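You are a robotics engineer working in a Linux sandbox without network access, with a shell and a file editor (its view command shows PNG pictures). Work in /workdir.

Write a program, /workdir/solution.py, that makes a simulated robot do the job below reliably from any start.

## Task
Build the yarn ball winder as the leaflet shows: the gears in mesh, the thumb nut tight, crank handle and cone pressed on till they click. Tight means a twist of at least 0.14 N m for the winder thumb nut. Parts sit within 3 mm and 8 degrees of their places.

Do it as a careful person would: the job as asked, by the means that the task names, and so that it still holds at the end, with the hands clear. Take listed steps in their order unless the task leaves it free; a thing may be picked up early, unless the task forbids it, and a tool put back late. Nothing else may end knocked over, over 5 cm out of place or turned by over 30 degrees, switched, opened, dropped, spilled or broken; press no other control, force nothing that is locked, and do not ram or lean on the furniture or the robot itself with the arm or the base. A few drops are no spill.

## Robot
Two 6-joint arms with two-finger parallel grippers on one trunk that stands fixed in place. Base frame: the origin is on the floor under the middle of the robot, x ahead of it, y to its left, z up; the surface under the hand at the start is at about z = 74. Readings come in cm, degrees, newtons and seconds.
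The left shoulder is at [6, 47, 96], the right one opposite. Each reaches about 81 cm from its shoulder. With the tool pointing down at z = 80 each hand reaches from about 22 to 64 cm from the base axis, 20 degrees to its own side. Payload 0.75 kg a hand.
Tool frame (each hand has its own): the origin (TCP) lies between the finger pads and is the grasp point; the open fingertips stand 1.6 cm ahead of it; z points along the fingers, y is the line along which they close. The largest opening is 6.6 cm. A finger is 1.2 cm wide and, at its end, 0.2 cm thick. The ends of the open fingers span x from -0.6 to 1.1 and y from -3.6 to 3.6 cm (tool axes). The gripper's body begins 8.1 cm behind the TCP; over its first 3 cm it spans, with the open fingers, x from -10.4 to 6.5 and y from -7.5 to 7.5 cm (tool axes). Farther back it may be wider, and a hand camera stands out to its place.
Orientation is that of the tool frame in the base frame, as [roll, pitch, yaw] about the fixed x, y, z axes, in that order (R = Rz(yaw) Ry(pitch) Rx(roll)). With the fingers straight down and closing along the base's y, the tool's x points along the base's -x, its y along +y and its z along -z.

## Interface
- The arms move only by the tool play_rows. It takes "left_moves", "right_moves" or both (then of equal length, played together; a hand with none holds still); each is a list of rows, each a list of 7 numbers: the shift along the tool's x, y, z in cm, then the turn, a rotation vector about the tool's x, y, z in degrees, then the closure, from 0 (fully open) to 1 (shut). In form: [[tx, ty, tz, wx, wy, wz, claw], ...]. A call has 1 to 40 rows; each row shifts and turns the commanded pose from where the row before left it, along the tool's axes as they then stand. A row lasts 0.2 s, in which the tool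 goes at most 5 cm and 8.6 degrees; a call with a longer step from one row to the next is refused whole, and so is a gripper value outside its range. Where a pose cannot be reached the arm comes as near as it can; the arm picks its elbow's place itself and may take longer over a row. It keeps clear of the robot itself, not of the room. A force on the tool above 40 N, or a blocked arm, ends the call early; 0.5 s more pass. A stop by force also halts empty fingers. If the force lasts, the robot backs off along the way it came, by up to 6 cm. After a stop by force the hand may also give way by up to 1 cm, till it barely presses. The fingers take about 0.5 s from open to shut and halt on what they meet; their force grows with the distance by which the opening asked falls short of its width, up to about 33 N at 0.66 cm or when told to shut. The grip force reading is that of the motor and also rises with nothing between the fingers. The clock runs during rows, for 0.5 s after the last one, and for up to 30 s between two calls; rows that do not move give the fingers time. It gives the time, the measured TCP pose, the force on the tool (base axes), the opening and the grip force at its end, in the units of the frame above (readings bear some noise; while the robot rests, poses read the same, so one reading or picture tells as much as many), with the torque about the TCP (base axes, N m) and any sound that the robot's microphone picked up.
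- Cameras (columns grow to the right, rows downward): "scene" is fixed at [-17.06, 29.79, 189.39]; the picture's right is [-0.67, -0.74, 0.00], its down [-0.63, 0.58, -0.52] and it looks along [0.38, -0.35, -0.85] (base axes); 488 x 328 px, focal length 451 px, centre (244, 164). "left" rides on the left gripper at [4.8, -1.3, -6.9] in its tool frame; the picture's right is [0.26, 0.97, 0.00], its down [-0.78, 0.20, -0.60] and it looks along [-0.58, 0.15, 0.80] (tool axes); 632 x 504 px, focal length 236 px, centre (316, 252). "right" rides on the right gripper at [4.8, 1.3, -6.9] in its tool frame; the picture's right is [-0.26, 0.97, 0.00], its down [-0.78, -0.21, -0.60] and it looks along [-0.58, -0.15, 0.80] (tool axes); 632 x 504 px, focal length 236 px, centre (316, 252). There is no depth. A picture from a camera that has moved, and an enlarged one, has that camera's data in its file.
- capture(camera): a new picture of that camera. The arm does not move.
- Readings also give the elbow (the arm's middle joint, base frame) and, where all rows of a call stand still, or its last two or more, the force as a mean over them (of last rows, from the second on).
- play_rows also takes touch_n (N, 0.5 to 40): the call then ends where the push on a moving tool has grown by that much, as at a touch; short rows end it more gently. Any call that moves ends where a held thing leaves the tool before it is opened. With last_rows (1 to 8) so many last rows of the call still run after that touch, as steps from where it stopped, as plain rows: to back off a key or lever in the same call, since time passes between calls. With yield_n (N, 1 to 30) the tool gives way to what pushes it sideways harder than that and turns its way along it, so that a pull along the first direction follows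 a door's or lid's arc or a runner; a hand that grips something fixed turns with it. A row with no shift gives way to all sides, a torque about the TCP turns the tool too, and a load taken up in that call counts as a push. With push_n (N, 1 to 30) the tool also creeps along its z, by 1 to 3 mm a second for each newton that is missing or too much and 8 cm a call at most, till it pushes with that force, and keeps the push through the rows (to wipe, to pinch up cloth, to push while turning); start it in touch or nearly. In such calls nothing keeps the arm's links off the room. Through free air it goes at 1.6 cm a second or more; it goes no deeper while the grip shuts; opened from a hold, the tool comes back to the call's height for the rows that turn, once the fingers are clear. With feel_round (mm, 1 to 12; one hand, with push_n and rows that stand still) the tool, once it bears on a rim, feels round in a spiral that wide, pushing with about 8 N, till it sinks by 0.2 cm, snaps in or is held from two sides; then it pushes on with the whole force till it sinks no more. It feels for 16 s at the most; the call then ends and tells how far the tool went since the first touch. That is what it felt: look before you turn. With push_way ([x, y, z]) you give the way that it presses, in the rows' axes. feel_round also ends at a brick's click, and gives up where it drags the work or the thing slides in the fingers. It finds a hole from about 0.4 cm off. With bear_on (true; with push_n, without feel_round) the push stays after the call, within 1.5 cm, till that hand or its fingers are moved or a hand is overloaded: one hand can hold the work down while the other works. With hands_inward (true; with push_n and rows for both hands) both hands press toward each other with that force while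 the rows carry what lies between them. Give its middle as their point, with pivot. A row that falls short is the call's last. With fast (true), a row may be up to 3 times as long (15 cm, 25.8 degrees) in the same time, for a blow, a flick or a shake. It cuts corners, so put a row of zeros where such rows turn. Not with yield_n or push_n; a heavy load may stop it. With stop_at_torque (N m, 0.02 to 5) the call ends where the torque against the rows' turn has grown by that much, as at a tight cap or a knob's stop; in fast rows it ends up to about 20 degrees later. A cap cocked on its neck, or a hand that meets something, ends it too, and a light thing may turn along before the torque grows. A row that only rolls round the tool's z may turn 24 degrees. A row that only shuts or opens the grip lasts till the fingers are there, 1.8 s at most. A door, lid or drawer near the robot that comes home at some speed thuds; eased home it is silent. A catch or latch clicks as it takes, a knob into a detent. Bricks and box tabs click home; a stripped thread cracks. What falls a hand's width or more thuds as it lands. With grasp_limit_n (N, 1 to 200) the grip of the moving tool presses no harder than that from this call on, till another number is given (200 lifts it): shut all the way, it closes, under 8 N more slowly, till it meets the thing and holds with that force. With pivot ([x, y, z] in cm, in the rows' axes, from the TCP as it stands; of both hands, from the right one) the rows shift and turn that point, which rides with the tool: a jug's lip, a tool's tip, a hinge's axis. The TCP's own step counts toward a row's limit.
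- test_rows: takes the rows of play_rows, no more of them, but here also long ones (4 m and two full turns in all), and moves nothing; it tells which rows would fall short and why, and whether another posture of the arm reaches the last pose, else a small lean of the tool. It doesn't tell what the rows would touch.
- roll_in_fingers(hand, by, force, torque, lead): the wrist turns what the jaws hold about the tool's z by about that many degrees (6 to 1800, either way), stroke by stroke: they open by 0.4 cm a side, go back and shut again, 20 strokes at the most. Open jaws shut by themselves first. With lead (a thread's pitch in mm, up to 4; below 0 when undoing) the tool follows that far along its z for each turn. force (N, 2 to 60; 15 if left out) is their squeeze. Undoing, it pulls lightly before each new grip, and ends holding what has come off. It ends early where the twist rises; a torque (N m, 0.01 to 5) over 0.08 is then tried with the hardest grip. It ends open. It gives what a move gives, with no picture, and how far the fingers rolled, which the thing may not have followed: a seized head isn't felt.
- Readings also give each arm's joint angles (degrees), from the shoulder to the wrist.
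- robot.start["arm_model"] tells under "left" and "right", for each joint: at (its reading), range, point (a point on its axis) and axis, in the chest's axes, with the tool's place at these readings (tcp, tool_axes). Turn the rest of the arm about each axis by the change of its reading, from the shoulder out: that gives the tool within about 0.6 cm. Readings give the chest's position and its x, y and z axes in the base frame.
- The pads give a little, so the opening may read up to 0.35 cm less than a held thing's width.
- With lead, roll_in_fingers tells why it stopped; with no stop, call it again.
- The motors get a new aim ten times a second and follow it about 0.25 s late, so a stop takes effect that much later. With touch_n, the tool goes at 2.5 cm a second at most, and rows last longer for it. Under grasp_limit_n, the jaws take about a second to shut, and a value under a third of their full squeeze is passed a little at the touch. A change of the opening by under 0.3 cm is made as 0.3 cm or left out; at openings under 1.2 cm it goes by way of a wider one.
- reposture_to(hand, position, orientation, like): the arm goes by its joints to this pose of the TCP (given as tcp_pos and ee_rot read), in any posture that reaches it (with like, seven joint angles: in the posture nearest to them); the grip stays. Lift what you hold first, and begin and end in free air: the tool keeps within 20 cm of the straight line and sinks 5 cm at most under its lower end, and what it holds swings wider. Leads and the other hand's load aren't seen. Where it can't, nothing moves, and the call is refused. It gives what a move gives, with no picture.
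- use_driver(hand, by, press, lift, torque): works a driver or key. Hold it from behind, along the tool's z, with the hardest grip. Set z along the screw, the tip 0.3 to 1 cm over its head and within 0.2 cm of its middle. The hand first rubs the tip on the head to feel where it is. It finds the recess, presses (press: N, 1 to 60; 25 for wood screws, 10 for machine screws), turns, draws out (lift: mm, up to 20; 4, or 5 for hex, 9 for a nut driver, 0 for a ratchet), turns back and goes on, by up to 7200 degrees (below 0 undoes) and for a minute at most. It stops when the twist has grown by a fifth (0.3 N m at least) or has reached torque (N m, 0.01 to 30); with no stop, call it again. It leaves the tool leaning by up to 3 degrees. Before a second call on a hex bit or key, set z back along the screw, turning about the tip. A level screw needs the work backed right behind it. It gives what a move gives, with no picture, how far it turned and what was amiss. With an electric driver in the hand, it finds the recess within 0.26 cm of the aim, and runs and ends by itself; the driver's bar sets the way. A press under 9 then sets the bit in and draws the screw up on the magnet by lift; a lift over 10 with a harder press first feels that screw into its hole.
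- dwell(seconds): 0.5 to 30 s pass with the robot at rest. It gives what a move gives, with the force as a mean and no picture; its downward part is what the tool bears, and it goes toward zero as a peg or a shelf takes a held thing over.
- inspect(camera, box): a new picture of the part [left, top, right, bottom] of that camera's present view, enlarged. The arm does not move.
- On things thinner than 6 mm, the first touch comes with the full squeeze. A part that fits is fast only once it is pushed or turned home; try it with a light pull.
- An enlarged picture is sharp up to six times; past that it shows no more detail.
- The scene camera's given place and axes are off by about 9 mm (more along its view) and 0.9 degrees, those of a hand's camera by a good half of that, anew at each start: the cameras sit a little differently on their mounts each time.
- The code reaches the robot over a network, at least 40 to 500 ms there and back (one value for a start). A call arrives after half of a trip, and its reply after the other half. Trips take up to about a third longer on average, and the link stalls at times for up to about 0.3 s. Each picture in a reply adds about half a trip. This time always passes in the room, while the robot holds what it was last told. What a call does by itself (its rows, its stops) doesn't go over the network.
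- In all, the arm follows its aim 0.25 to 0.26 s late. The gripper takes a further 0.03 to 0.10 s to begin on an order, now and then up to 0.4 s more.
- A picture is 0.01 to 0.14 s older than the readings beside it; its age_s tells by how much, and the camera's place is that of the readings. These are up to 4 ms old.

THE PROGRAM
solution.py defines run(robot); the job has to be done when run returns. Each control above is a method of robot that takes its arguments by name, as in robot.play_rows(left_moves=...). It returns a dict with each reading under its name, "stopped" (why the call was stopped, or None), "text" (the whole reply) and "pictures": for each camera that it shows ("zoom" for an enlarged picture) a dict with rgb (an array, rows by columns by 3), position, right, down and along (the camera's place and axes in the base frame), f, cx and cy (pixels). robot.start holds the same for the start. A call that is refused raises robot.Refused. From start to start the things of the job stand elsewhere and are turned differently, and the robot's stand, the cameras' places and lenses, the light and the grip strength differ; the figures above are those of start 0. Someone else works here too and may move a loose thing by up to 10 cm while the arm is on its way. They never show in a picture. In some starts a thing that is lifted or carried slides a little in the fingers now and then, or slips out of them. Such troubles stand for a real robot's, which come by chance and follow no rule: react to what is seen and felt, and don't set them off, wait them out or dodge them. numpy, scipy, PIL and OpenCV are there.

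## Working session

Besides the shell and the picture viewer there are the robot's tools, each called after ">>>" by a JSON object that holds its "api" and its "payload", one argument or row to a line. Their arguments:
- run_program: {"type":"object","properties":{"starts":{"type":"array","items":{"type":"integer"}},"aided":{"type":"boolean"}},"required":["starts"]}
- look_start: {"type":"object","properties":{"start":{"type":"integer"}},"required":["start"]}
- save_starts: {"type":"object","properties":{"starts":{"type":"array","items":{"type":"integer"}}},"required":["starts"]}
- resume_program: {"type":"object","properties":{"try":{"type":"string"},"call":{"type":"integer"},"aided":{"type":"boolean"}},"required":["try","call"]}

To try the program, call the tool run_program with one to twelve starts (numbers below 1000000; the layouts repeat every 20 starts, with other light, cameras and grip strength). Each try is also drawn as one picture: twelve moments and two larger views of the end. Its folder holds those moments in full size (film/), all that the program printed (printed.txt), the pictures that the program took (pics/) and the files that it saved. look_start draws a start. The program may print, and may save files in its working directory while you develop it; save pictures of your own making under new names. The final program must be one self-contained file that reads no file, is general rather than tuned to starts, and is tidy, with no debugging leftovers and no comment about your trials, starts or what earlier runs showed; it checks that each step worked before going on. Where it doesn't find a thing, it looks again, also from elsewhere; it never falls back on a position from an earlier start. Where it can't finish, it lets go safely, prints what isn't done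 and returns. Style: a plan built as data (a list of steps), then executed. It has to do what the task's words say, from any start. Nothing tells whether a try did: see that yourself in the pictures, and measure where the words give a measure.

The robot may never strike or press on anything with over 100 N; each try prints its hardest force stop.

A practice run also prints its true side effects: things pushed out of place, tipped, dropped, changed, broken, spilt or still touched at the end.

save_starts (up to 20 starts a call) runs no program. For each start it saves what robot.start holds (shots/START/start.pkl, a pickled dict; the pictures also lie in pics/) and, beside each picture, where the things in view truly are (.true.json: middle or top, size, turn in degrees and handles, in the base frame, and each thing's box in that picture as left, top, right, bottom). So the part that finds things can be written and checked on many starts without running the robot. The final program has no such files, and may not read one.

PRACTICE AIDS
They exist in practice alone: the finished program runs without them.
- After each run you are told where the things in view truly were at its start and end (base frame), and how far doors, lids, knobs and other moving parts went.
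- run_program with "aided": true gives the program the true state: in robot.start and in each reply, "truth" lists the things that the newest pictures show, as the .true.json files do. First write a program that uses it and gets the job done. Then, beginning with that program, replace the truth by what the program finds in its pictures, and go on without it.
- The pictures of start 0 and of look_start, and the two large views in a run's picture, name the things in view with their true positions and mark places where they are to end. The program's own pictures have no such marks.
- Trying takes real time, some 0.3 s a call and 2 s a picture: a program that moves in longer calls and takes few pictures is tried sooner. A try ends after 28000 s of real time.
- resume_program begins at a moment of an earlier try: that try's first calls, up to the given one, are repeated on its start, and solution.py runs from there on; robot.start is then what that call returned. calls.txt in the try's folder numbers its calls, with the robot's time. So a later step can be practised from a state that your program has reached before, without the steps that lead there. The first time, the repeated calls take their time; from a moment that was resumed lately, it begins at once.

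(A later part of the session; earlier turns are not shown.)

```bash
cd /workdir && wc -l m/*.py && cat build.sh ed.py && cat m/a_geometry.py m/b_shapes.py
```

```text
  118 m/a_geometry.py
  235 m/b_shapes.py
  189 m/c_arm.py
  162 m/d_vision.py
  107 m/e_things.py
  218 m/f_finding.py
  109 m/g_bench.py
  160 m/h_looking.py
  287 m/i_planning.py
  291 m/j_handling.py
  107 m/k_fastening.py
   55 m/l_steps.py
   50 m/w_plan.py
 2088 total
#!/bin/bash
# usage: build.sh [extra files...]  -> solution.py
cd /workdir && cat m/[a-w]_*.py "$@" > solution.py && python -m py_compile solution.py
def sub(f,a,b):
    f='/workdir/m/'+[x for x in __import__('os').listdir('/workdir/m') if x.startswith(f)][0]
    s=open(f).read(); assert s.count(a)==1,(f,a,s.count(a)); open(f,'w').write(s.replace(a,b))
def between(f,a,b,new):
    f='/workdir/m/'+[x for x in __import__('os').listdir('/workdir/m') if x.startswith(f)][0]
    s=open(f).read(); i=s.index(a); j=s.index(b,i) if b else len(s); open(f,'w').write(s[:i]+new+s[j:])
"""Builds the yarn ball winder.

Both hand cameras survey the table. Every thing is found by its colour and then measured by
laying a model of its edges over the picture. The fixed base of the winder doubles as the
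target on which the arms and their cameras are calibrated. PLAN, at the end, lists the steps.

Lengths are in cm, angles in radians, poses are 4 x 4 matrices in the robot's base frame.
"""
from collections import namedtuple
from functools import cache
from itertools import product

import cv2
import numpy as np
from scipy.spatial import ConvexHull
from scipy.spatial.transform import Rotation

DEG = np.pi / 180
TABLE = 74.0
UP = np.array([0.0, 0.0, 1.0])


class Setback(Exception):
    """An attempt did not work out; the step may be tried again."""


# ---------------------------------------------------------------- geometry

def rot_x(a):
    c, s = np.cos(a), np.sin(a)
    return np.array([[1, 0, 0], [0, c, -s], [0, s, c]])


def rot_y(a):
    c, s = np.cos(a), np.sin(a)
    return np.array([[c, 0, s], [0, 1, 0], [-s, 0, c]])


def rot_z(a):
    c, s = np.cos(a), np.sin(a)
    return np.array([[c, -s, 0], [s, c, 0], [0, 0, 1]])


def turn_matrix(vector):
    return cv2.Rodrigues(np.array(vector, float))[0]


def turn_vector(matrix):
    return Rotation.from_matrix(matrix).as_rotvec()


def frame(turn=np.eye(3), place=(0, 0, 0)):
    pose = np.eye(4)
    pose[:3, :3], pose[:3, 3] = turn, place
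    return pose


def invert(pose):
    return frame(pose[:3, :3].T, -pose[:3, :3].T @ pose[:3, 3])


def apply(pose, points):
    return np.asarray(points, float) @ pose[:3, :3].T + pose[:3, 3]


def shifted(pose, by):
    return frame(place=by) @ pose


def backed(tool, by):
    """The tool pose drawn back along its fingers."""
    return tool @ frame(place=(0, 0, -by))


def twist(step, centre):
    """The motion that turns by step[3:] about centre and then shifts by step[:3]."""
    turn = turn_matrix(step[3:])
    return frame(turn, centre - turn @ centre + step[:3])


def difference(goal, start, centre):
    """The twist about centre that takes start to goal."""
    motion = goal @ invert(start)
    return np.r_[apply(motion, centre) - centre, turn_vector(motion[:3, :3])]


def unit(vectors):
    return vectors / np.maximum(np.linalg.norm(vectors, axis=-1, keepdims=True), 1e-12)


def tilt_of(pose):
    return np.arccos(np.clip(pose[2, 2], -1, 1))


def heading_of(pose):
    return np.arctan2(pose[1, 0], pose[0, 0])


def around(count):
    return np.arange(count) * 2 * np.pi / count


def circle(radius, z, count, at=(0, 0)):
    a = around(count)
    return np.c_[at[0] + radius * np.cos(a), at[1] + radius * np.sin(a), np.full(count, z)]


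def spread(shift, turn, axes=np.eye(3)):
    """Weight matrix of a pose that is known to these deviations (cm, degrees) along the axes."""
    deviations = np.r_[np.broadcast_to(shift, 3), np.broadcast_to(turn, 3) * DEG]
    both = np.kron(np.eye(2), axes)
    return both @ np.diag(deviations ** -2.0) @ both.T


def hand_pose(place, heading, tilt):
    """Fingers down, leaning by tilt towards heading (both in degrees), camera on the near side."""
    return frame(rot_z(heading * DEG) @ rot_y(np.pi - tilt * DEG), place)


# ---------------------------------------------------------------- models of the things

class Shape:
    """Convex solids, together with the edges that a camera can see on them."""

    def __init__(self):
        self.faces = []
        self.corners = np.zeros((0, 3))
        self.points = np.zeros((0, 3))
        self.tangents = np.zeros((0, 3))
        self.bulges = np.zeros(0)
        self.flanks = np.zeros((0, 6))

    @property
    def middle(self):
        return (self.corners.min(0) + self.corners.max(0)) / 2

    @property
    def radius(self):
        return np.linalg.norm(self.corners - self.middle, axis=1).max()

    def solid(self, corners):
        self.faces.append(np.unique(ConvexHull(corners).equations.round(5), axis=0))
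        self.corners = np.r_[self.corners, corners]
        return self

    def box(self, xs, ys, zs):
        return self.solid([[x, y, z] for x in xs for y in ys for z in zs])

    def lathe(self, profile, at=(0, 0), outline=5):
        """A turned body from (radius, z) pairs, with that many outline points for each stretch."""
        for (r0, z0), (r1, z1) in zip(profile, profile[1:]):
            if z1 > z0:
                self.solid(np.r_[circle(r0, z0, 16, at), circle(r1, z1, 16, at)])
                for t in (np.arange(outline) + 0.5) / max(outline, 1):
                    row = [*at, r0 + (r1 - r0) * t, z0 + (z1 - z0) * t, (r1 - r0) / (z1 - z0)]
                    self.flanks = np.r_[self.flanks, [row + [-1], row + [1]]]
        return self

    def edge(self, points, tangents, bulge=0.0):
        """With a bulge, the points are the core of a wire, whose outline is seen that far to one side."""
        self.points = np.r_[self.points, points]
        self.tangents = np.r_[self.tangents, unit(tangents)]
        self.bulges = np.r_[self.bulges, np.broadcast_to(bulge, len(points))]
        return self

    def loop(self, points, bulge=0.0):
        return self.edge(points, np.roll(points, -1, 0) - np.roll(points, 1, 0), bulge)

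    def ring(self, radius, z, count=32, at=(0, 0)):
        return self.loop(circle(radius, z, count, at))

    def line(self, a, b, count):
        a, b = np.array(a, float), np.array(b, float)
        return self.edge(a + np.outer((np.arange(count) + 0.5) / count, b - a), np.tile(b - a, (count, 1)))

    def rectangle(self, xs, ys, z, counts):
        for x in xs:
            self.line((x, ys[0], z), (x, ys[1], z), counts[1])
        for y in ys:
            self.line((xs[0], y, z), (xs[1], y, z), counts[0])
        return self

    def teeth(self, count, profile, z):
        """The outline of gear teeth, from (radius, half width) pairs."""
        for angle in around(count):
            for side in (-1, 1):
                flank = np.array([[r, side * w, z] for r, w in profile]) @ rot_z(angle).T
                for a, b in zip(flank, flank[1:]):
                    self.line(a, b, 1)
            self.edge([rot_z(angle) @ [profile[-1][0], 0, z]], rot_z(angle)[:, 1:2].T)
        return self

    def add(self, other, pose):
        """Takes in another shape that stands upright at this pose."""
        for faces in other.faces:
            normals = faces[:, :3] @ pose[:3, :3].T
            self.faces.append(np.c_[normals, faces[:, 3] - normals @ pose[:3, 3]])
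        self.corners = np.r_[self.corners, apply(pose, other.corners)]
        flanks = other.flanks.copy()
        flanks[:, [0, 1, 3]] = apply(pose, flanks[:, [0, 1, 3]])
        self.flanks = np.r_[self.flanks, flanks]
        return self.edge(apply(pose, other.points), other.tangents @ pose[:3, :3].T, other.bulges)

    def outline(self, eye):
        """Points and tangents of the edges, and of the turned bodies' outlines as seen from eye."""
        at, (radius, z, slope, side) = self.flanks[:, :2], self.flanks[:, 2:].T
        towards = eye[:2] - at
        cosine = (radius + slope * (eye[2] - z)) / np.linalg.norm(towards, axis=1)
        angle = np.arctan2(towards[:, 1], towards[:, 0]) + side * np.arccos(np.clip(cosine, -1, 1))
        out = np.c_[np.cos(angle), np.sin(angle)]
        real = abs(cosine) < 1
        points = np.c_[at + out * radius[:, None], z]
        tangents = unit(np.c_[out * slope[:, None], np.ones(len(z))])
        edges = self.points + self.bulges[:, None] * unit(np.cross(self.tangents, eye - self.points))
        return np.r_[edges, points[real]], np.r_[self.tangents, tangents[real]]

    def hides(self, points, eye, margin=-0.01):
        """Which of the points the solids, grown by margin, hide from the eye."""
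        hidden = np.zeros(len(points), bool)
        for faces in self.faces:
            a = points @ faces[:, :3].T + faces[:, 3] - margin
            b = faces[:, :3] @ eye + faces[:, 3] - margin
            crossing = a / np.where(a == b, 1e-9, a - b)
            enter = np.where((a > 0) & (b < 0), crossing, 0).max(1)
            leave = np.where((a < 0) & (b > 0), crossing, 1).min(1)
            hidden |= (enter < leave) & ~((a > 0) & (b > 0)).any(1)
        return hidden

    def distance(self, points):
        return np.min([(points @ faces[:, :3].T + faces[:, 3]).max(1) for faces in self.faces], axis=0)


DECK = 2.0
PLAIN_AXLE, THREADED_AXLE, MORTISE = (-3.025, 0), (6.21, 0), (-11.22, 0)
CRANK_PIN = (4.43, 0)


def base_shape():
    xs, ys = (-13.5, 13.5), (-4.5, 4.5)
    shape = Shape().box(xs, ys, (0, DECK)).rectangle(xs, ys, DECK, (36, 14)).rectangle(xs, ys, 0, (16, 8))
    for x in (-12.25, 12.25):
        for y in (-3.32, 3.32):
            shape.ring(0.44, DECK + 0.02, 10, (x, y))
    shape.rectangle((MORTISE[0] - 0.44, MORTISE[0] + 0.44), (-0.74, 0.74), DECK, (3, 4))
    for at, top, plain in ((PLAIN_AXLE, 4.17, 4.0), (THREADED_AXLE, 5.1, 3.8)):
        shape.lathe([(0.39, DECK), (0.39, DECK + plain)], at, 8)
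        shape.lathe([(0.39, DECK + plain), (0.39, DECK + top - 0.1)], at, 0)
        shape.ring(0.29, DECK + top, 10, at).ring(0.39, DECK, 10, at)
    return shape


def spacer_shape():
    shape = Shape().lathe([(1.1, 0), (1.1, 0.93)], outline=4).lathe([(1.1, 0.93), (1.03, 1)], outline=0)
    return shape.ring(1.1, 0.07).ring(1.1, 0.93).ring(1.03, 1).ring(0.506, 1, 24).ring(0.506, 0, 24)


def nut_shape():
    """The rim has 24 lobes; its edge points lie on the crests and in the troughs by turns."""
    shape = Shape().lathe([(0.8, 0), (0.8, 0.36), (1.36, 0.36), (1.36, 1.22)], outline=0)
    radii = np.tile([1.43, 1.37], 24)
    return shape.ring(radii, 0.36, 48).ring(radii, 1.22, 48).ring(0.52, 1.3, 24)


def small_gear_shape():
    shape = Shape().lathe([(3.15, 0), (3.15, 1)], outline=0)
    shape.teeth(14, [(2.28, 0.3), (2.6, 0.324), (2.85, 0.268), (3.15, 0.104)], 1)
    shape.lathe([(1.6, 1), (1.6, 2.15), (0.95, 2.15), (0.95, 3.45)], outline=4)
    shape.lathe([(1.02, 3.6), (0.85, 4)], outline=0)
    return shape.ring(1.6, 1).ring(1.6, 2.15).ring(0.95, 2.15, 20).ring(0.85, 4, 24)


def large_gear_shape():
    shape = Shape().lathe([(6.75, 0), (6.75, 1)], outline=0)
    shape.teeth(32, [(5.88, 0.31), (6.2, 0.32), (6.45, 0.27), (6.75, 0.1)], 1)
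    shape.lathe([(1.5, 1), (1.5, 2.75)], outline=6).ring(1.5, 1).ring(1.5, 2.75, 40).ring(0.41, 2.75, 20)
    shape.lathe([(0.7, 1), (0.7, 1.2)], CRANK_PIN, 0).lathe([(0.29, 1.2), (0.29, 3.4)], CRANK_PIN, 8)
    return shape.ring(0.7, 1.2, 20, CRANK_PIN).ring(0.22, 3.4, 8, CRANK_PIN)


def crank_shape():
    shape = Shape().lathe([(0.79, 0), (0.79, 2.37)], outline=10)
    shape.lathe([(0.79, 2.37), (0.96, 3.5), (0.95, 4.3), (0.42, 4.9)], outline=4)
    return shape.ring(0.79, 0, 24).ring(0.79, 2.37, 16).ring(0.42, 4.9, 12).ring(0.39, 0, 12)


def cone_shape():
    shape = Shape().lathe([(3.5, 0), (3.5, 0.31)], outline=0).lathe([(2, 0.31), (2, 1.76)], outline=3)
    shape.lathe([(2, 1.76), (1.57, 8.32)], outline=18).lathe([(1.57, 8.32), (1.7, 8.58), (1.7, 8.9)], outline=1)
    return shape.ring(3.5, 0, 48).ring(3.5, 0.31, 48).ring(2, 0.31, 24).ring(1.62, 9, 28).ring(1.15, 0, 20)


def guide_shape():
    """The origin lies in the shoulder above the tenon; a wire eye stands on the top."""
    xs, ys, top, tenon = (-0.79, 0.79), (-0.99, 0.99), 8.0, ((-0.36, 0.36), (-0.7, 0.7))
    shape = Shape().box(xs, ys, (0, top)).rectangle(xs, ys, top, (4, 4)).rectangle(xs, ys, 0, (8, 10))
    shape.box(*tenon, (-1.6, 0)).rectangle(*tenon, -1.6, (4, 8)).box((-0.005, 0.005), (-0.9, 0.9), (top, 9.9))
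    for x in xs:
        for y in ys:
            shape.line((x, y, 0), (x, y, top), 16)
    eye = circle(0.78, 0, 14)[:, [2, 0, 1]] + 9 * UP
    return shape.loop(eye, 0.13).loop(eye, -0.13)


def holder_shape():
    xs, ys = (-6, 6), (-2.4, 2.4)
    shape = Shape().box(xs, ys, (0, 1.8)).rectangle(xs, ys, 1.8, (22, 10)).rectangle(xs, ys, 0, (10, 5))
    return shape.lathe([(0.27, 1.8), (0.27, 3.2)], (3, 0), 3)


def leaflet_shape():
    """A tent card; its face looks along -y."""
    foot, ridge = [[x, y, 0] for x in (-21, 21) for y in (-9.65, 9.65)], [[-21, 0, 26.5], [21, 0, 26.5]]
    shape = Shape().solid(foot + ridge).line(foot[0], foot[2], 30)
    return shape.line(foot[0], (-21, -6.4, 9), 12).line(foot[2], (21, -6.4, 9), 12)


def finger_edges(opening):
    """The outline of the fingertips as the hand's own camera sees it."""
    shape = Shape().box((-1, 1), (-1, 1), (-1, 1))
    shape.faces = []
    for side in (-1, 1):
        near, far, outer = [np.array([x, side * (opening / 2 + y), 1.6])
                            for x, y in ((0.87, -0.01), (-0.1, -0.01), (0.87, 0.21))]
        shape.line(near, far, 8).line(far, far + 3 * np.array([-0.353, side * 0.098, -1]), 16)
        shape.line(outer, outer + 3 * np.array([0.205, side * 0.434, -1]), 16)
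    return shape


def finger_solids(opening):
    """What the fingers hide from the hand's own camera."""
    shape = Shape()
    sections = ((1.6, -0.1, 0.87, 0.0, 0.21), (-4.0, -2.3, 2.4, 0.4, 2.9), (-9.0, -2.5, 2.6, 0.4, 3.6))
    for side in (-1, 1):
        shape.solid([[x, side * (opening / 2 + y), z] for z, x0, x1, y0, y1 in sections
                     for x in (x0, x1) for y in (y0, y1)])
    return shape


@cache
def hand_points(opening):
    """Points on the fingers and the gripper's body, each with the room that it needs: x, y, z, room."""
    points = []
    for back in (0, 0.4, 0.8, 1.3, 1.9, 2.6, 3.4, 4.3, 5.3, 6.5, 8):
        for x in np.linspace(max(-0.6 - 0.27 * back, -2.6), 0.9 + 0.21 * back, 3 if back < 3 else 5):
            for y in np.linspace(0.1 * min(back, 4), 0.3 + 0.43 * back, 2 if back < 3 else 4):
                points += [[x, side * (opening / 2 + y), 1.6 - back, 0.08 + 0.05 * back] for side in (-1, 1)]
    for box in (((-3.5, 3.5), (-7.5, 7.5), (-11, -8.1)), ((-10.4, -3.5), (-3, 3), (-14, -8.1)),
                ((3.5, 6.5), (-2.5, 2.5), (-11, -6.5)), ((-3.5, 3.5), (-3.5, 3.5), (-22, -12))):
        xs, ys, zs = [np.linspace(low, high, int((high - low) / 1.4) + 2) for low, high in box]
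        points += [[x, y, z, 0.4] for x in xs for y in ys for z in zs
                   if x in box[0] or y in box[1] or z in box[2]]
    return np.array(points)
```

```bash
cd /workdir && cat m/c_arm.py
```

```text
# ---------------------------------------------------------------- the arms

UPPER_ARM, FOREARM, HAND, ELBOW_BEND = 30.585, 30.0, 19.98, 11.227 * DEG
JOINT_LOW = np.array([-150, -95, 24, -168, 10, -168]) * DEG
JOINT_HIGH = np.array([150, 69, 165, 168, 120, 168]) * DEG
FULL_OPENING = 6.6


def chain(shoulder, q):
    """The place and axis of each of the six joints, and the tool's pose."""
    waist = rot_z(q[0])
    elbow = shoulder + UPPER_ARM * (waist @ rot_y(q[1] + ELBOW_BEND))[:, 2]
    forearm = waist @ rot_y(q[1] + q[2])
    wrist = elbow + FOREARM * forearm[:, 2]
    rolled = forearm @ rot_z(q[3])
    tool = rolled @ rot_y(q[4]) @ rot_z(q[5])
    places = np.array([shoulder, shoulder, elbow, wrist, wrist, wrist])
    axes = np.array([UP, waist[:, 1], waist[:, 1], forearm[:, 2], rolled[:, 1], tool[:, 2]])
    return places, axes, frame(tool, wrist + HAND * tool[:, 2])


def joints_for(shoulder, poses):
    """Joint angles for a pose or a stack of poses; the arm comes out straight where it is too short."""
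    turn = poses[..., :3, :3]
    wrist = poses[..., :3, 3] - HAND * turn[..., 2] - shoulder
    reach = np.clip(np.linalg.norm(wrist, axis=-1), 1, UPPER_ARM + FOREARM - 1e-9)
    waist = np.arctan2(wrist[..., 1], wrist[..., 0])
    lift = (np.arctan2(np.hypot(wrist[..., 0], wrist[..., 1]), wrist[..., 2]) - ELBOW_BEND
            - np.arccos((UPPER_ARM ** 2 + reach ** 2 - FOREARM ** 2) / (2 * UPPER_ARM * reach)))
    elbow = np.arccos((reach ** 2 - UPPER_ARM ** 2 - FOREARM ** 2) / (2 * UPPER_ARM * FOREARM)) + ELBOW_BEND
    forearm = Rotation.from_euler("ZY", np.stack([waist, lift + elbow], -1)).as_matrix()
    rest = np.swapaxes(forearm, -1, -2) @ turn
    return np.stack([waist, lift, elbow, np.arctan2(rest[..., 1, 2], rest[..., 0, 2]),
                     np.arccos(np.clip(rest[..., 2, 2], -1, 1)),
                     np.arctan2(rest[..., 2, 1], -rest[..., 2, 0])], -1)


def joint_room(q):
    """How far the nearest joint is from the end of its usable range."""
    return np.minimum(q - JOINT_LOW, JOINT_HIGH - q).min(-1)


def gravity_load(shoulder, q):
    """The torque of the arm's own weight on each joint, in N m."""
    places, axes, tool = chain(shoulder, q)
    elbow, wrist = places[2], places[3]
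    load = np.zeros(6)
    for mass, centre, joints in ((0.8, 0.35 * shoulder + 0.65 * elbow, 2), (0.73, 0.37 * elbow + 0.63 * wrist, 3),
                                 (0.73, apply(tool, (-0.9, 0, -10.3)), 6)):
        lever = (centre - places[:joints]) / 100
        load[:joints] += 9.81 * mass * (axes[:joints, 1] * lever[:, 0] - axes[:joints, 0] * lever[:, 1])
    return load


class Arm:
    """One arm: what its readings mean, and how its soft joints are brought to a pose.

    errors holds the joints' offsets (6), their give under the arm's weight (6), and the twist
    of the camera on its mount (6).
    lag is reading minus order for each joint when it last moved up (row 0) or down (row 1).
    """

    def __init__(self, robot, side):
        self.robot, self.side = robot, side
        self.shoulder = np.array(robot.start["chest position"]) + [6, 47 if side == "left" else -47, 0]
        self.errors = np.zeros(18)
        self.lag = np.array([[-0.15, 0.25, 0.05, -0.08, -0.2, -0.2], [0.18, 1.6, 0.5, 0.12, 0.35, 0.2]]) * DEG
        self.falling = np.zeros(6, bool)
        self.claw, self.held, self.heard = 0.0, None, ""
        self.read(robot.start)
        self.order = self.joints
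        picture = robot.start["pictures"][side]
        self.given_mount = invert(chain(self.shoulder, self.joints)[2]) @ camera_of(picture)
        self.focal, self.picture_size = picture["f"], np.array(np.shape(picture["rgb"])[1::-1])

    def read(self, reply):
        turn = Rotation.from_euler("xyz", reply[self.side + "_ee_rot"], degrees=True).as_matrix()
        self.joints = joints_for(self.shoulder, frame(turn, reply[self.side + "_tcp_pos"]))
        self.opening = reply[self.side + "_gripper_width"]
        self.heard += str(reply.get("heard") or "")
        self.reply = reply

    def misreading(self, q, errors):
        return errors[:6] + errors[6:12] * gravity_load(self.shoulder, q)

    def tool_at(self, q, errors):
        return chain(self.shoulder, q + self.misreading(q, errors))[2]

    def mount(self, errors):
        return twist(errors[12:], self.given_mount[:3, 3]) @ self.given_mount

    @property
    def pose(self):
        """Where the tool truly is."""
        return self.tool_at(self.joints, self.errors)

    def joints_at(self, pose):
        """The joint readings at which the tool truly has this pose."""
        q = joints_for(self.shoulder, pose)
        return q - self.misreading(q - self.misreading(q, self.errors), self.errors)

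    def rows_to(self, orders):
        """Rows that lead through the ordered joint angles, each within the limits of one row."""
        rows, last = [], self.order
        for order in orders:
            for count in range(1, 60):
                poses = [chain(self.shoulder, last + (order - last) * k / count)[2] for k in range(count + 1)]
                steps = [invert(a) @ b for a, b in zip(poses, poses[1:])]
                steps = np.array([np.r_[step[:3, 3], turn_vector(step[:3, :3]) / DEG] for step in steps])
                if (np.linalg.norm(steps.reshape(-1, 2, 3), axis=2) < (4.8, 8.4)).all():
                    break
            rows += [[*map(float, step), self.claw] for step in steps]
            last = order
        return rows

    def play(self, orders, rest=1):
        rows = self.rows_to(orders) + [[0.0] * 6 + [self.claw]] * rest
        for first in range(0, len(rows), 40):
            self.read(self.robot.play_rows(**{self.side + "_moves": rows[first:first + 40]}))
            if self.reply["stopped"]:
                why = self.reply["stopped"]
                self.anchor()
                raise Setback(f"the {self.side} arm {why}")
        if len(orders):
            self.order = orders[-1]

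    def anchor(self):
        """Makes the commanded pose known again by ordering the pose that the arm already has."""
        self.order = self.joints
        try:
            self.read(self.robot.reposture_to(hand=self.side, position=list(self.reply[self.side + "_tcp_pos"]),
                                              orientation=list(self.reply[self.side + "_ee_rot"])))
        except self.robot.Refused:
            pass

    def follow(self, path, rest=1):
        """Leads the joint readings along the path, ordering each joint ahead by its friction."""
        orders, last = [], self.joints
        for q in path:
            moves = abs(q - last) > 0.05 * DEG
            self.falling = np.where(moves, q < last, self.falling)
            last = np.where(moves, q, last)
            orders.append(q - np.where(self.falling, self.lag[1], self.lag[0]))
        self.play(orders, rest)

    def learn_lag(self):
        """Call this after a gentle move through free air."""
        surprise = self.joints - self.order - np.where(self.falling, self.lag[1], self.lag[0])
        self.lag += np.clip(surprise, -DEG, DEG) * np.where([~self.falling, self.falling], 0.8, 0.4)
        self.lag[1] = np.maximum(self.lag[1], self.lag[0] + 0.1 * DEG)

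    def glide(self, goal, step=1.0, rest=1):
        """Moves the tool along a straight line, step cm a row."""
        start = self.pose
        way = difference(goal, start, start[:3, 3])
        count = int(max(np.linalg.norm(way[:3]) / step, np.linalg.norm(way[3:]) / (4 * DEG))) + 1
        shares = np.r_[np.arange(1, count) / count, 1 - 0.3 / count, 1]
        path = np.array([self.joints_at(twist(way * share, start[:3, 3]) @ start) for share in shares])
        if joint_room(path).min() < -6 * DEG:
            raise Setback(f"the {self.side} arm cannot reach that far")
        self.follow(path, rest)

    def settle(self, goal, point=(0, 0, 0), within=0.05, tries=5, step=1.0):
        """Glides to the goal through free air and corrects until the given point of the tool is there."""
        for _ in range(tries):
            self.glide(goal, step)
            self.learn_lag()
            miss = apply(self.pose, point) - apply(goal, point)
            if np.hypot(*miss[:2]) < within and abs(miss[2]) < 2 * within:
                break

    def roll(self, angle, step, **stop):
        """Turns the wrist alone, by step a row; returns whether a stop ended the turn."""
        count = int(np.ceil(abs(angle) / step))
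        rows = [[0.0] * 5 + [float(angle / count / DEG), self.claw]] * count + [[0.0] * 6 + [self.claw]]
        self.read(self.robot.play_rows(**{self.side + "_moves": rows}, **stop))
        self.order = self.joints if self.reply["stopped"] else self.order + np.r_[np.zeros(5), angle]
        return bool(self.reply["stopped"])

    def push(self, force):
        """Presses straight down with that force."""
        self.read(self.robot.play_rows(**{self.side + "_moves": [[0.0] * 6 + [self.claw]] * 8},
                                       push_n=force, push_way=[float(share) for share in -self.pose[2, :3]]))

    def grip(self, opening):
        self.claw = float(np.clip(1 - opening / FULL_OPENING, 0, 1))
        self.play([], rest=2)
```

```bash
cd /workdir && cat m/d_vision.py m/e_things.py
```

```text
# ---------------------------------------------------------------- measuring in pictures

GAMMA = 2.2
Fit = namedtuple("Fit", "pose weight score count")


def camera_of(picture):
    axes = np.array([picture["right"], picture["down"], picture["along"]], float).T
    return frame(Rotation.from_matrix(axes).as_matrix(), picture["position"])


def sample(image, pixels):
    pixels = pixels.astype(np.float32) - 0.5
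    return cv2.remap(image, pixels[..., 0], pixels[..., 1], cv2.INTER_LINEAR, borderMode=cv2.BORDER_REPLICATE)


class View:
    """A picture from a hand camera. Its pose follows the arm's calibration as that improves."""

    def __init__(self, arm, picture):
        self.arm, self.joints = arm, arm.joints
        self.rgb = np.asarray(picture["rgb"])
        self.focal, self.centre = picture["f"], np.array([picture["cx"], picture["cy"]])
        self.fingers = finger_solids(arm.opening)
        self.light = cv2.GaussianBlur((self.rgb.astype(np.float32) + 4) ** GAMMA, (0, 0), 0.8)
        self.soft = cv2.GaussianBlur(np.sqrt(self.rgb.astype(np.float32) + 4), (0, 0), 0.8)
        self.grains = {}
        self.update()

    def update(self):
        self.tool = self.arm.tool_at(self.joints, self.arm.errors)
        self.camera = self.tool @ self.arm.mount(self.arm.errors)
        self.eye = self.camera[:3, 3]

    def pixels(self, points):
        local = apply(invert(self.camera), points)
        return local[..., :2] / np.maximum(local[..., 2:], 1e-3) * self.focal + self.centre

    def ray(self, pixel):
        return self.camera[:3, :3] @ np.r_[(pixel - self.centre) / self.focal, 1]

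    def scale(self, point):
        """Pixels to the cm at that point."""
        return self.focal / max((point - self.eye) @ self.camera[:3, 2], 1)

    def shows(self, points, screens=(), past_fingers=True):
        """Which points lie in the picture and are hidden neither by the fingers nor by the screens."""
        pixels = self.pixels(points)
        shown = ((pixels > 3) & (pixels < np.array(self.rgb.shape[1::-1]) - 3)).all(1)
        solids = [(thing.shape, thing.pose, 0.03) for thing in screens]
        for shape, pose, margin in solids + [(self.fingers, self.tool, 0.1)] * past_fingers:
            back = invert(pose)
            shown[shown] = ~shape.hides(apply(back, points[shown]), apply(back, self.eye), margin)
        return shown

    def edges(self, shape, pose, screens=()):
        """The shape's visible edge points: where they are, their pixels and their normals in the picture."""
        eye = apply(invert(pose), self.eye)
        points, tangents = shape.outline(eye)
        open_ = ~shape.hides(points, eye)
        points, tangents = apply(pose, points[open_]), tangents[open_] @ pose[:3, :3].T
        shown = self.shows(points, screens, past_fingers=bool(shape.faces))
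        points, pixels = points[shown], self.pixels(points[shown])
        along = self.pixels(points + 1e-3 * tangents[shown]) - pixels
        return points, pixels, unit(along[:, ::-1] * [-1, 1])

    def nearest_edges(self, pixels, normals, sigma):
        """For each pixel, the offset along its normal to the likeliest edge, and that edge's strength."""
        steps = np.arange(-int(2.5 * sigma) - 3, int(2.5 * sigma) + 4)
        lines = pixels[:, None] + steps[None, :, None] * normals[:, None]
        profile = sum(sample(self.light, lines + k * normals[:, None, ::-1] * [1, -1]) for k in (-1.5, 0, 1.5)) / 3
        slope = np.linalg.norm(profile[:, 2:] - profile[:, :-2], axis=2)
        contrast = np.linalg.norm(profile[:, 3:-1] ** (0.5 / GAMMA) - profile[:, 1:-3] ** (0.5 / GAMMA), axis=2)
        a, b, c = slope[:, :-2], slope[:, 1:-1], slope[:, 2:]
        offset = steps[2:-2] + np.clip(0.5 * (a - c) / np.minimum(a - 2 * b + c, -1e-6), -0.5, 0.5)
        strength = contrast ** 2 / (contrast ** 2 + 0.64) * ((b >= a) & (b > c))
        best = np.arange(len(pixels)), (strength * np.exp(-0.5 * (offset / sigma) ** 2)).argmax(1)
        return offset[best], strength[best]

    def grain(self, shrink=1, faint=0.3):
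        """The direction of the edge at each pixel as a doubled angle, fading out where edges are faint."""
        if (shrink, faint) not in self.grains:
            image = cv2.resize(self.soft, None, fx=1 / shrink, fy=1 / shrink, interpolation=cv2.INTER_AREA)
            gx, gy = cv2.Sobel(image, -1, 1, 0) / 8, cv2.Sobel(image, -1, 0, 1) / 8
            xx, yy, xy = [product.sum(2) for product in (gx * gx, gy * gy, gx * gy)]
            grain = np.dstack([xx - yy, 2 * xy]) / (xx + yy + faint ** 2)[..., None]
            self.grains[shrink, faint] = cv2.GaussianBlur(grain, (0, 0), 0.6)
        return self.grains[shrink, faint]


def doubled(normals):
    return np.c_[normals[:, 0] ** 2 - normals[:, 1] ** 2, 2 * normals[:, 0] * normals[:, 1]].astype(np.float32)


def search(view, shape, poses, reach, screens=(), level=True, faint=0.3):
    """Slides each pose across the picture by up to reach; returns the best places, best first.

    With level, the poses keep their height; without, their distance from the camera.
    """
    found = []
    scale = view.scale(apply(poses[len(poses) // 2], shape.middle))
    shrink = int(np.clip(max(scale * min(shape.radius, 3) / 22, scale * reach / 45), 1, 6))
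    span = int(min(reach * scale / shrink, 70)) + 1
    grain = np.pad(view.grain(shrink, faint), ((span, span), (span, span), (0, 0)))
    for pose in poses:
        points, pixels, normals = view.edges(shape, pose, screens)
        if len(pixels) < 12:
            continue
        keep = np.random.default_rng(0).permutation(len(pixels))[:140]
        total = sum(grain[y:y + 2 * span + 1, x:x + 2 * span + 1] @ direction for (x, y), direction in
                    zip(np.minimum(pixels[keep] // shrink, np.array(grain.shape[1::-1]) - 2 * span - 1).astype(int),
                        doubled(normals[keep])))
        row, column = np.unravel_index(total.argmax(), total.shape)
        middle = points.mean(0)
        ray = view.ray(view.pixels(middle) + (np.array([column, row]) - span) * shrink)
        axis = UP if level and unit(ray)[2] < -0.3 else view.camera[:3, 2]
        place = view.eye + ray * ((middle - view.eye) @ axis) / (ray @ axis)
        found.append((total.max() / (len(keep) + 10), shifted(pose, place - middle)))
    return [pose for _, pose in sorted(found, key=lambda item: -item[0])]


def fit(views, shape, start, weight, screens=(), prior=None, slack=0.2):
    """Moves the shape until its edges lie on those in the views.

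    weight tells how firmly the pose is tied to prior, slack how far off (cm) start may be.
    The result has the weight that the pictures alone give, and how well the edges agree (up to 1).
    """
    pose, prior = start, start if prior is None else prior
    evidence = np.zeros((6, 6))
    for share in (1, 0.7, 0.5, 0.3, 0.2, 0, 0):
        centre = apply(pose, shape.middle)
        terms = []
        for view in views:
            points, pixels, normals = view.edges(shape, pose, screens)
            if len(points) < 6:
                continue
            sigma = np.clip(share * slack * view.scale(centre), 1.1, 14)
            offset, strength = view.nearest_edges(pixels, normals, sigma)
            local = apply(invert(view.camera), points)
            across = np.c_[normals, -(normals * local[:, :2]).sum(1) / local[:, 2]] * view.focal / local[:, 2:]
            across = across @ view.camera[:3, :3].T
            terms.append(np.c_[across, np.cross(points - centre, across), offset] / (0.5 * sigma))
            terms[-1] = np.c_[terms[-1], strength * min(1, 80 / len(points))]
        if not terms:
            return Fit(pose, evidence, 0.0, 0)
        terms = np.concatenate(terms)
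        slopes, offset, strength = terms[:, :6], terms[:, 6], terms[:, 7]
        step, pull = np.zeros(6), weight @ difference(prior, pose, centre)
        for _ in range(4):
            trust = strength / (1 + 0.7 * (offset - slopes @ step) ** 2) ** 2
            evidence = slopes.T * trust @ slopes
            step = np.linalg.solve(evidence + weight, slopes.T * trust @ offset + pull)
        pose = twist(step, centre) @ pose
    agreement = np.concatenate([agreement_in(view, shape, pose, screens) for view in views])
    return Fit(pose, evidence, agreement.sum() / (len(agreement) + 5), len(agreement))


def agreement_in(view, shape, pose, screens):
    _, pixels, normals = view.edges(shape, pose, screens)
    return (sample(view.grain(), pixels[None])[0] * doubled(normals)).sum(1) if len(pixels) else np.zeros(0)


# ---------------------------------------------------------------- the things of the job

# colour: ranges of log(red / green), log(green / blue) and log(green), each relative to the table.
# size: radius of the patch of colour that gives it away. rests: how it may lie on a flat top.
# headings: the turns about the vertical worth trying. twins: turns about its own axis that look much alike.
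# grips: where the fingers may take it.
Kind = namedtuple("Kind", "name shape colour size rests headings twins grips", defaults=(1, ()))

# height: where on the axis. width: the thing's width there. floor: the fingertips stay above this
# height of the upright thing. sides: from how many sides it can be taken. leans: of the fingers to its axis.
# skews: of the fingers to a lying rod. spare: the further opening that this needs.
# depth: how far the fingertips reach past the axis at most. cost: how much the grip is to be avoided.
Grip = namedtuple("Grip", "height width floor sides leans skews spare depth cost", defaults=((0,), 0, 1.6, 0))

BROWN = ((0.28, 1.0), (0.03, 0.8), (-3, 0.0))
TAN = ((0.1, 0.55), (0.25, 1.1), (-1, 1))
BRASS = ((-0.12, 0.6), (0.22, 3), (-1.2, 2))
RED = ((0.75, 3), (-0.4, 0.55), (-3, 0.3))
BLACK = ((-0.25, 0.25), (-0.3, 0.3), (-4, -0.25))
CREAM = ((-0.1, 0.12), (-0.02, 0.35), (0.15, 2))
GREEN = ((-0.4, -0.07), (-0.08, 0.28), (-1.6, 0.1))

UPRIGHT = [frame()]
STEEP = (0, 8, 16, 24, 32, 40, 46, 52)
ANY_LEAN = STEEP + (58, 66, 74, 82, 90, 98, 106, 114, 122, 130, 138)


def lying(tilt, height, roll=0):
    return frame(rot_y(tilt * DEG) @ rot_z(roll * DEG), (0, 0, height))


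GUIDE_IN_HOLDER = frame(place=(-3, 0, 1.8))
BASE = Kind("base", base_shape(), BROWN, 7, UPRIGHT, around(90)[:45], 2)
LEAFLET = Kind("leaflet", leaflet_shape(), CREAM, 12, UPRIGHT, np.arange(-115, -64, 3) * DEG)
FULL_HOLDER = Kind("holder", holder_shape().add(guide_shape(), GUIDE_IN_HOLDER), GREEN, 3.2, UPRIGHT, around(60))
HOLDER = Kind("holder", holder_shape(), GREEN, 3.2, UPRIGHT, around(60))
SPACER = Kind("spacer", spacer_shape(), BRASS, 1.1, UPRIGHT, [0], 1, [Grip(1.0, 2.2, 0, 24, STEEP)])
NUT = Kind("thumb nut", nut_shape(), BLACK, 1.4, UPRIGHT, around(96)[:4], 1, [Grip(1.2, 2.8, 0.1, 24, STEEP)])
SMALL_GEAR = Kind("small gear", small_gear_shape(), RED, 2.8, UPRIGHT, around(70)[:5], 1,
                  [Grip(2.15, 3.2, 1.0, 28, STEEP)])
LARGE_GEAR = Kind("large gear", large_gear_shape(), TAN, 6.3, UPRIGHT, around(128)[:4], 32,
                  [Grip(2.4, 3.0, 1.05, 32, STEEP)])
CRANK = Kind("crank handle", crank_shape(), BROWN, 1.4, [lying(87.3, 0.79), frame()], around(36), 1,
             [Grip(3.75, 1.92, 0, 48, ANY_LEAN), Grip(2.45, 4.9, -9, 2, ANY_LEAN, skews=(90,), cost=4),
              Grip(3.3, 1.8, 0, 2, ANY_LEAN, skews=(-48, -36, -24, 24, 36, 48), spare=2.2, cost=8)])
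CONE = Kind("cone", cone_shape(), CREAM, 3.2, [lying(102, 3.42), frame()], around(48), 1,
            [Grip(6.2, 3.42, 0, 36, ANY_LEAN)])
GUIDE = Kind("yarn guide", guide_shape(), TAN, 1.8, [lying(90, 0.8 + 0.2 * (n % 2), 90 * n) for n in range(4)],
             around(48), 1,
             [Grip(3.4, 1.9, 0, 4, ANY_LEAN), Grip(4.8, 1.9, 0, 4, ANY_LEAN, cost=0.5),
              Grip(6.3, 1.9, 0, 4, ANY_LEAN, cost=1), Grip(6.3, 1.9, 0, 4, ANY_LEAN, depth=0.5, cost=2)])


class Thing:
    """A thing and where it is: on its own, or carried by an arm or by another thing.

    seat is set once a part has been brought to its place on the winder, fitted once it is home there.
    """

    def __init__(self, kind, pose):
        self.kind, self.shape, self.name = kind, kind.shape, kind.name
        self.seat, self.fitted = None, False
        self.put(pose)

    def put(self, pose, carrier=None):
        self.carrier = carrier
        self.local = pose if carrier is None else invert(carrier.pose) @ pose

    @property
    def pose(self):
        return self.local if self.carrier is None else self.carrier.pose @ self.local

    @property
    def middle(self):
        return apply(self.pose, self.shape.middle)


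def resting(kind, rest, place, heading):
    """The pose in which the thing rests with its middle over place."""
    pose = frame(rot_z(heading)) @ rest
    return shifted(pose, place - apply(pose, kind.shape.middle) * [1, 1, 0])


def levelled(kind, pose):
    """The same pose of a lying round thing, but rolled so that its y axis is level."""
    if kind is GUIDE or tilt_of(pose) < 45 * DEG:
        return pose
    return frame(rot_z(np.arctan2(pose[1, 2], pose[0, 2])) @ rot_y(tilt_of(pose)), pose[:3, 3])


def rest_near(kind, pose, height):
    """The pose of resting at that height that is very near this pose; or None."""
    middle = apply(pose, kind.shape.middle)
    for rest in kind.rests:
        turn = levelled(kind, pose)[:3, :3] @ rest[:3, :3].T
        near = resting(kind, rest, np.r_[middle[:2], height], heading_of(turn))
        if tilt_of(turn) < 8 * DEG and abs(apply(near, kind.shape.middle)[2] - middle[2]) < 0.7:
            return near
    return None


def settled(kind, pose):
    """The measured pose, put to rest on the table or on the base if it is very near that."""
    rests = [rest_near(kind, pose, height) for height in (TABLE, TABLE + DECK)]
    return next((rest for rest in rests if rest is not None), levelled(kind, pose))
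```

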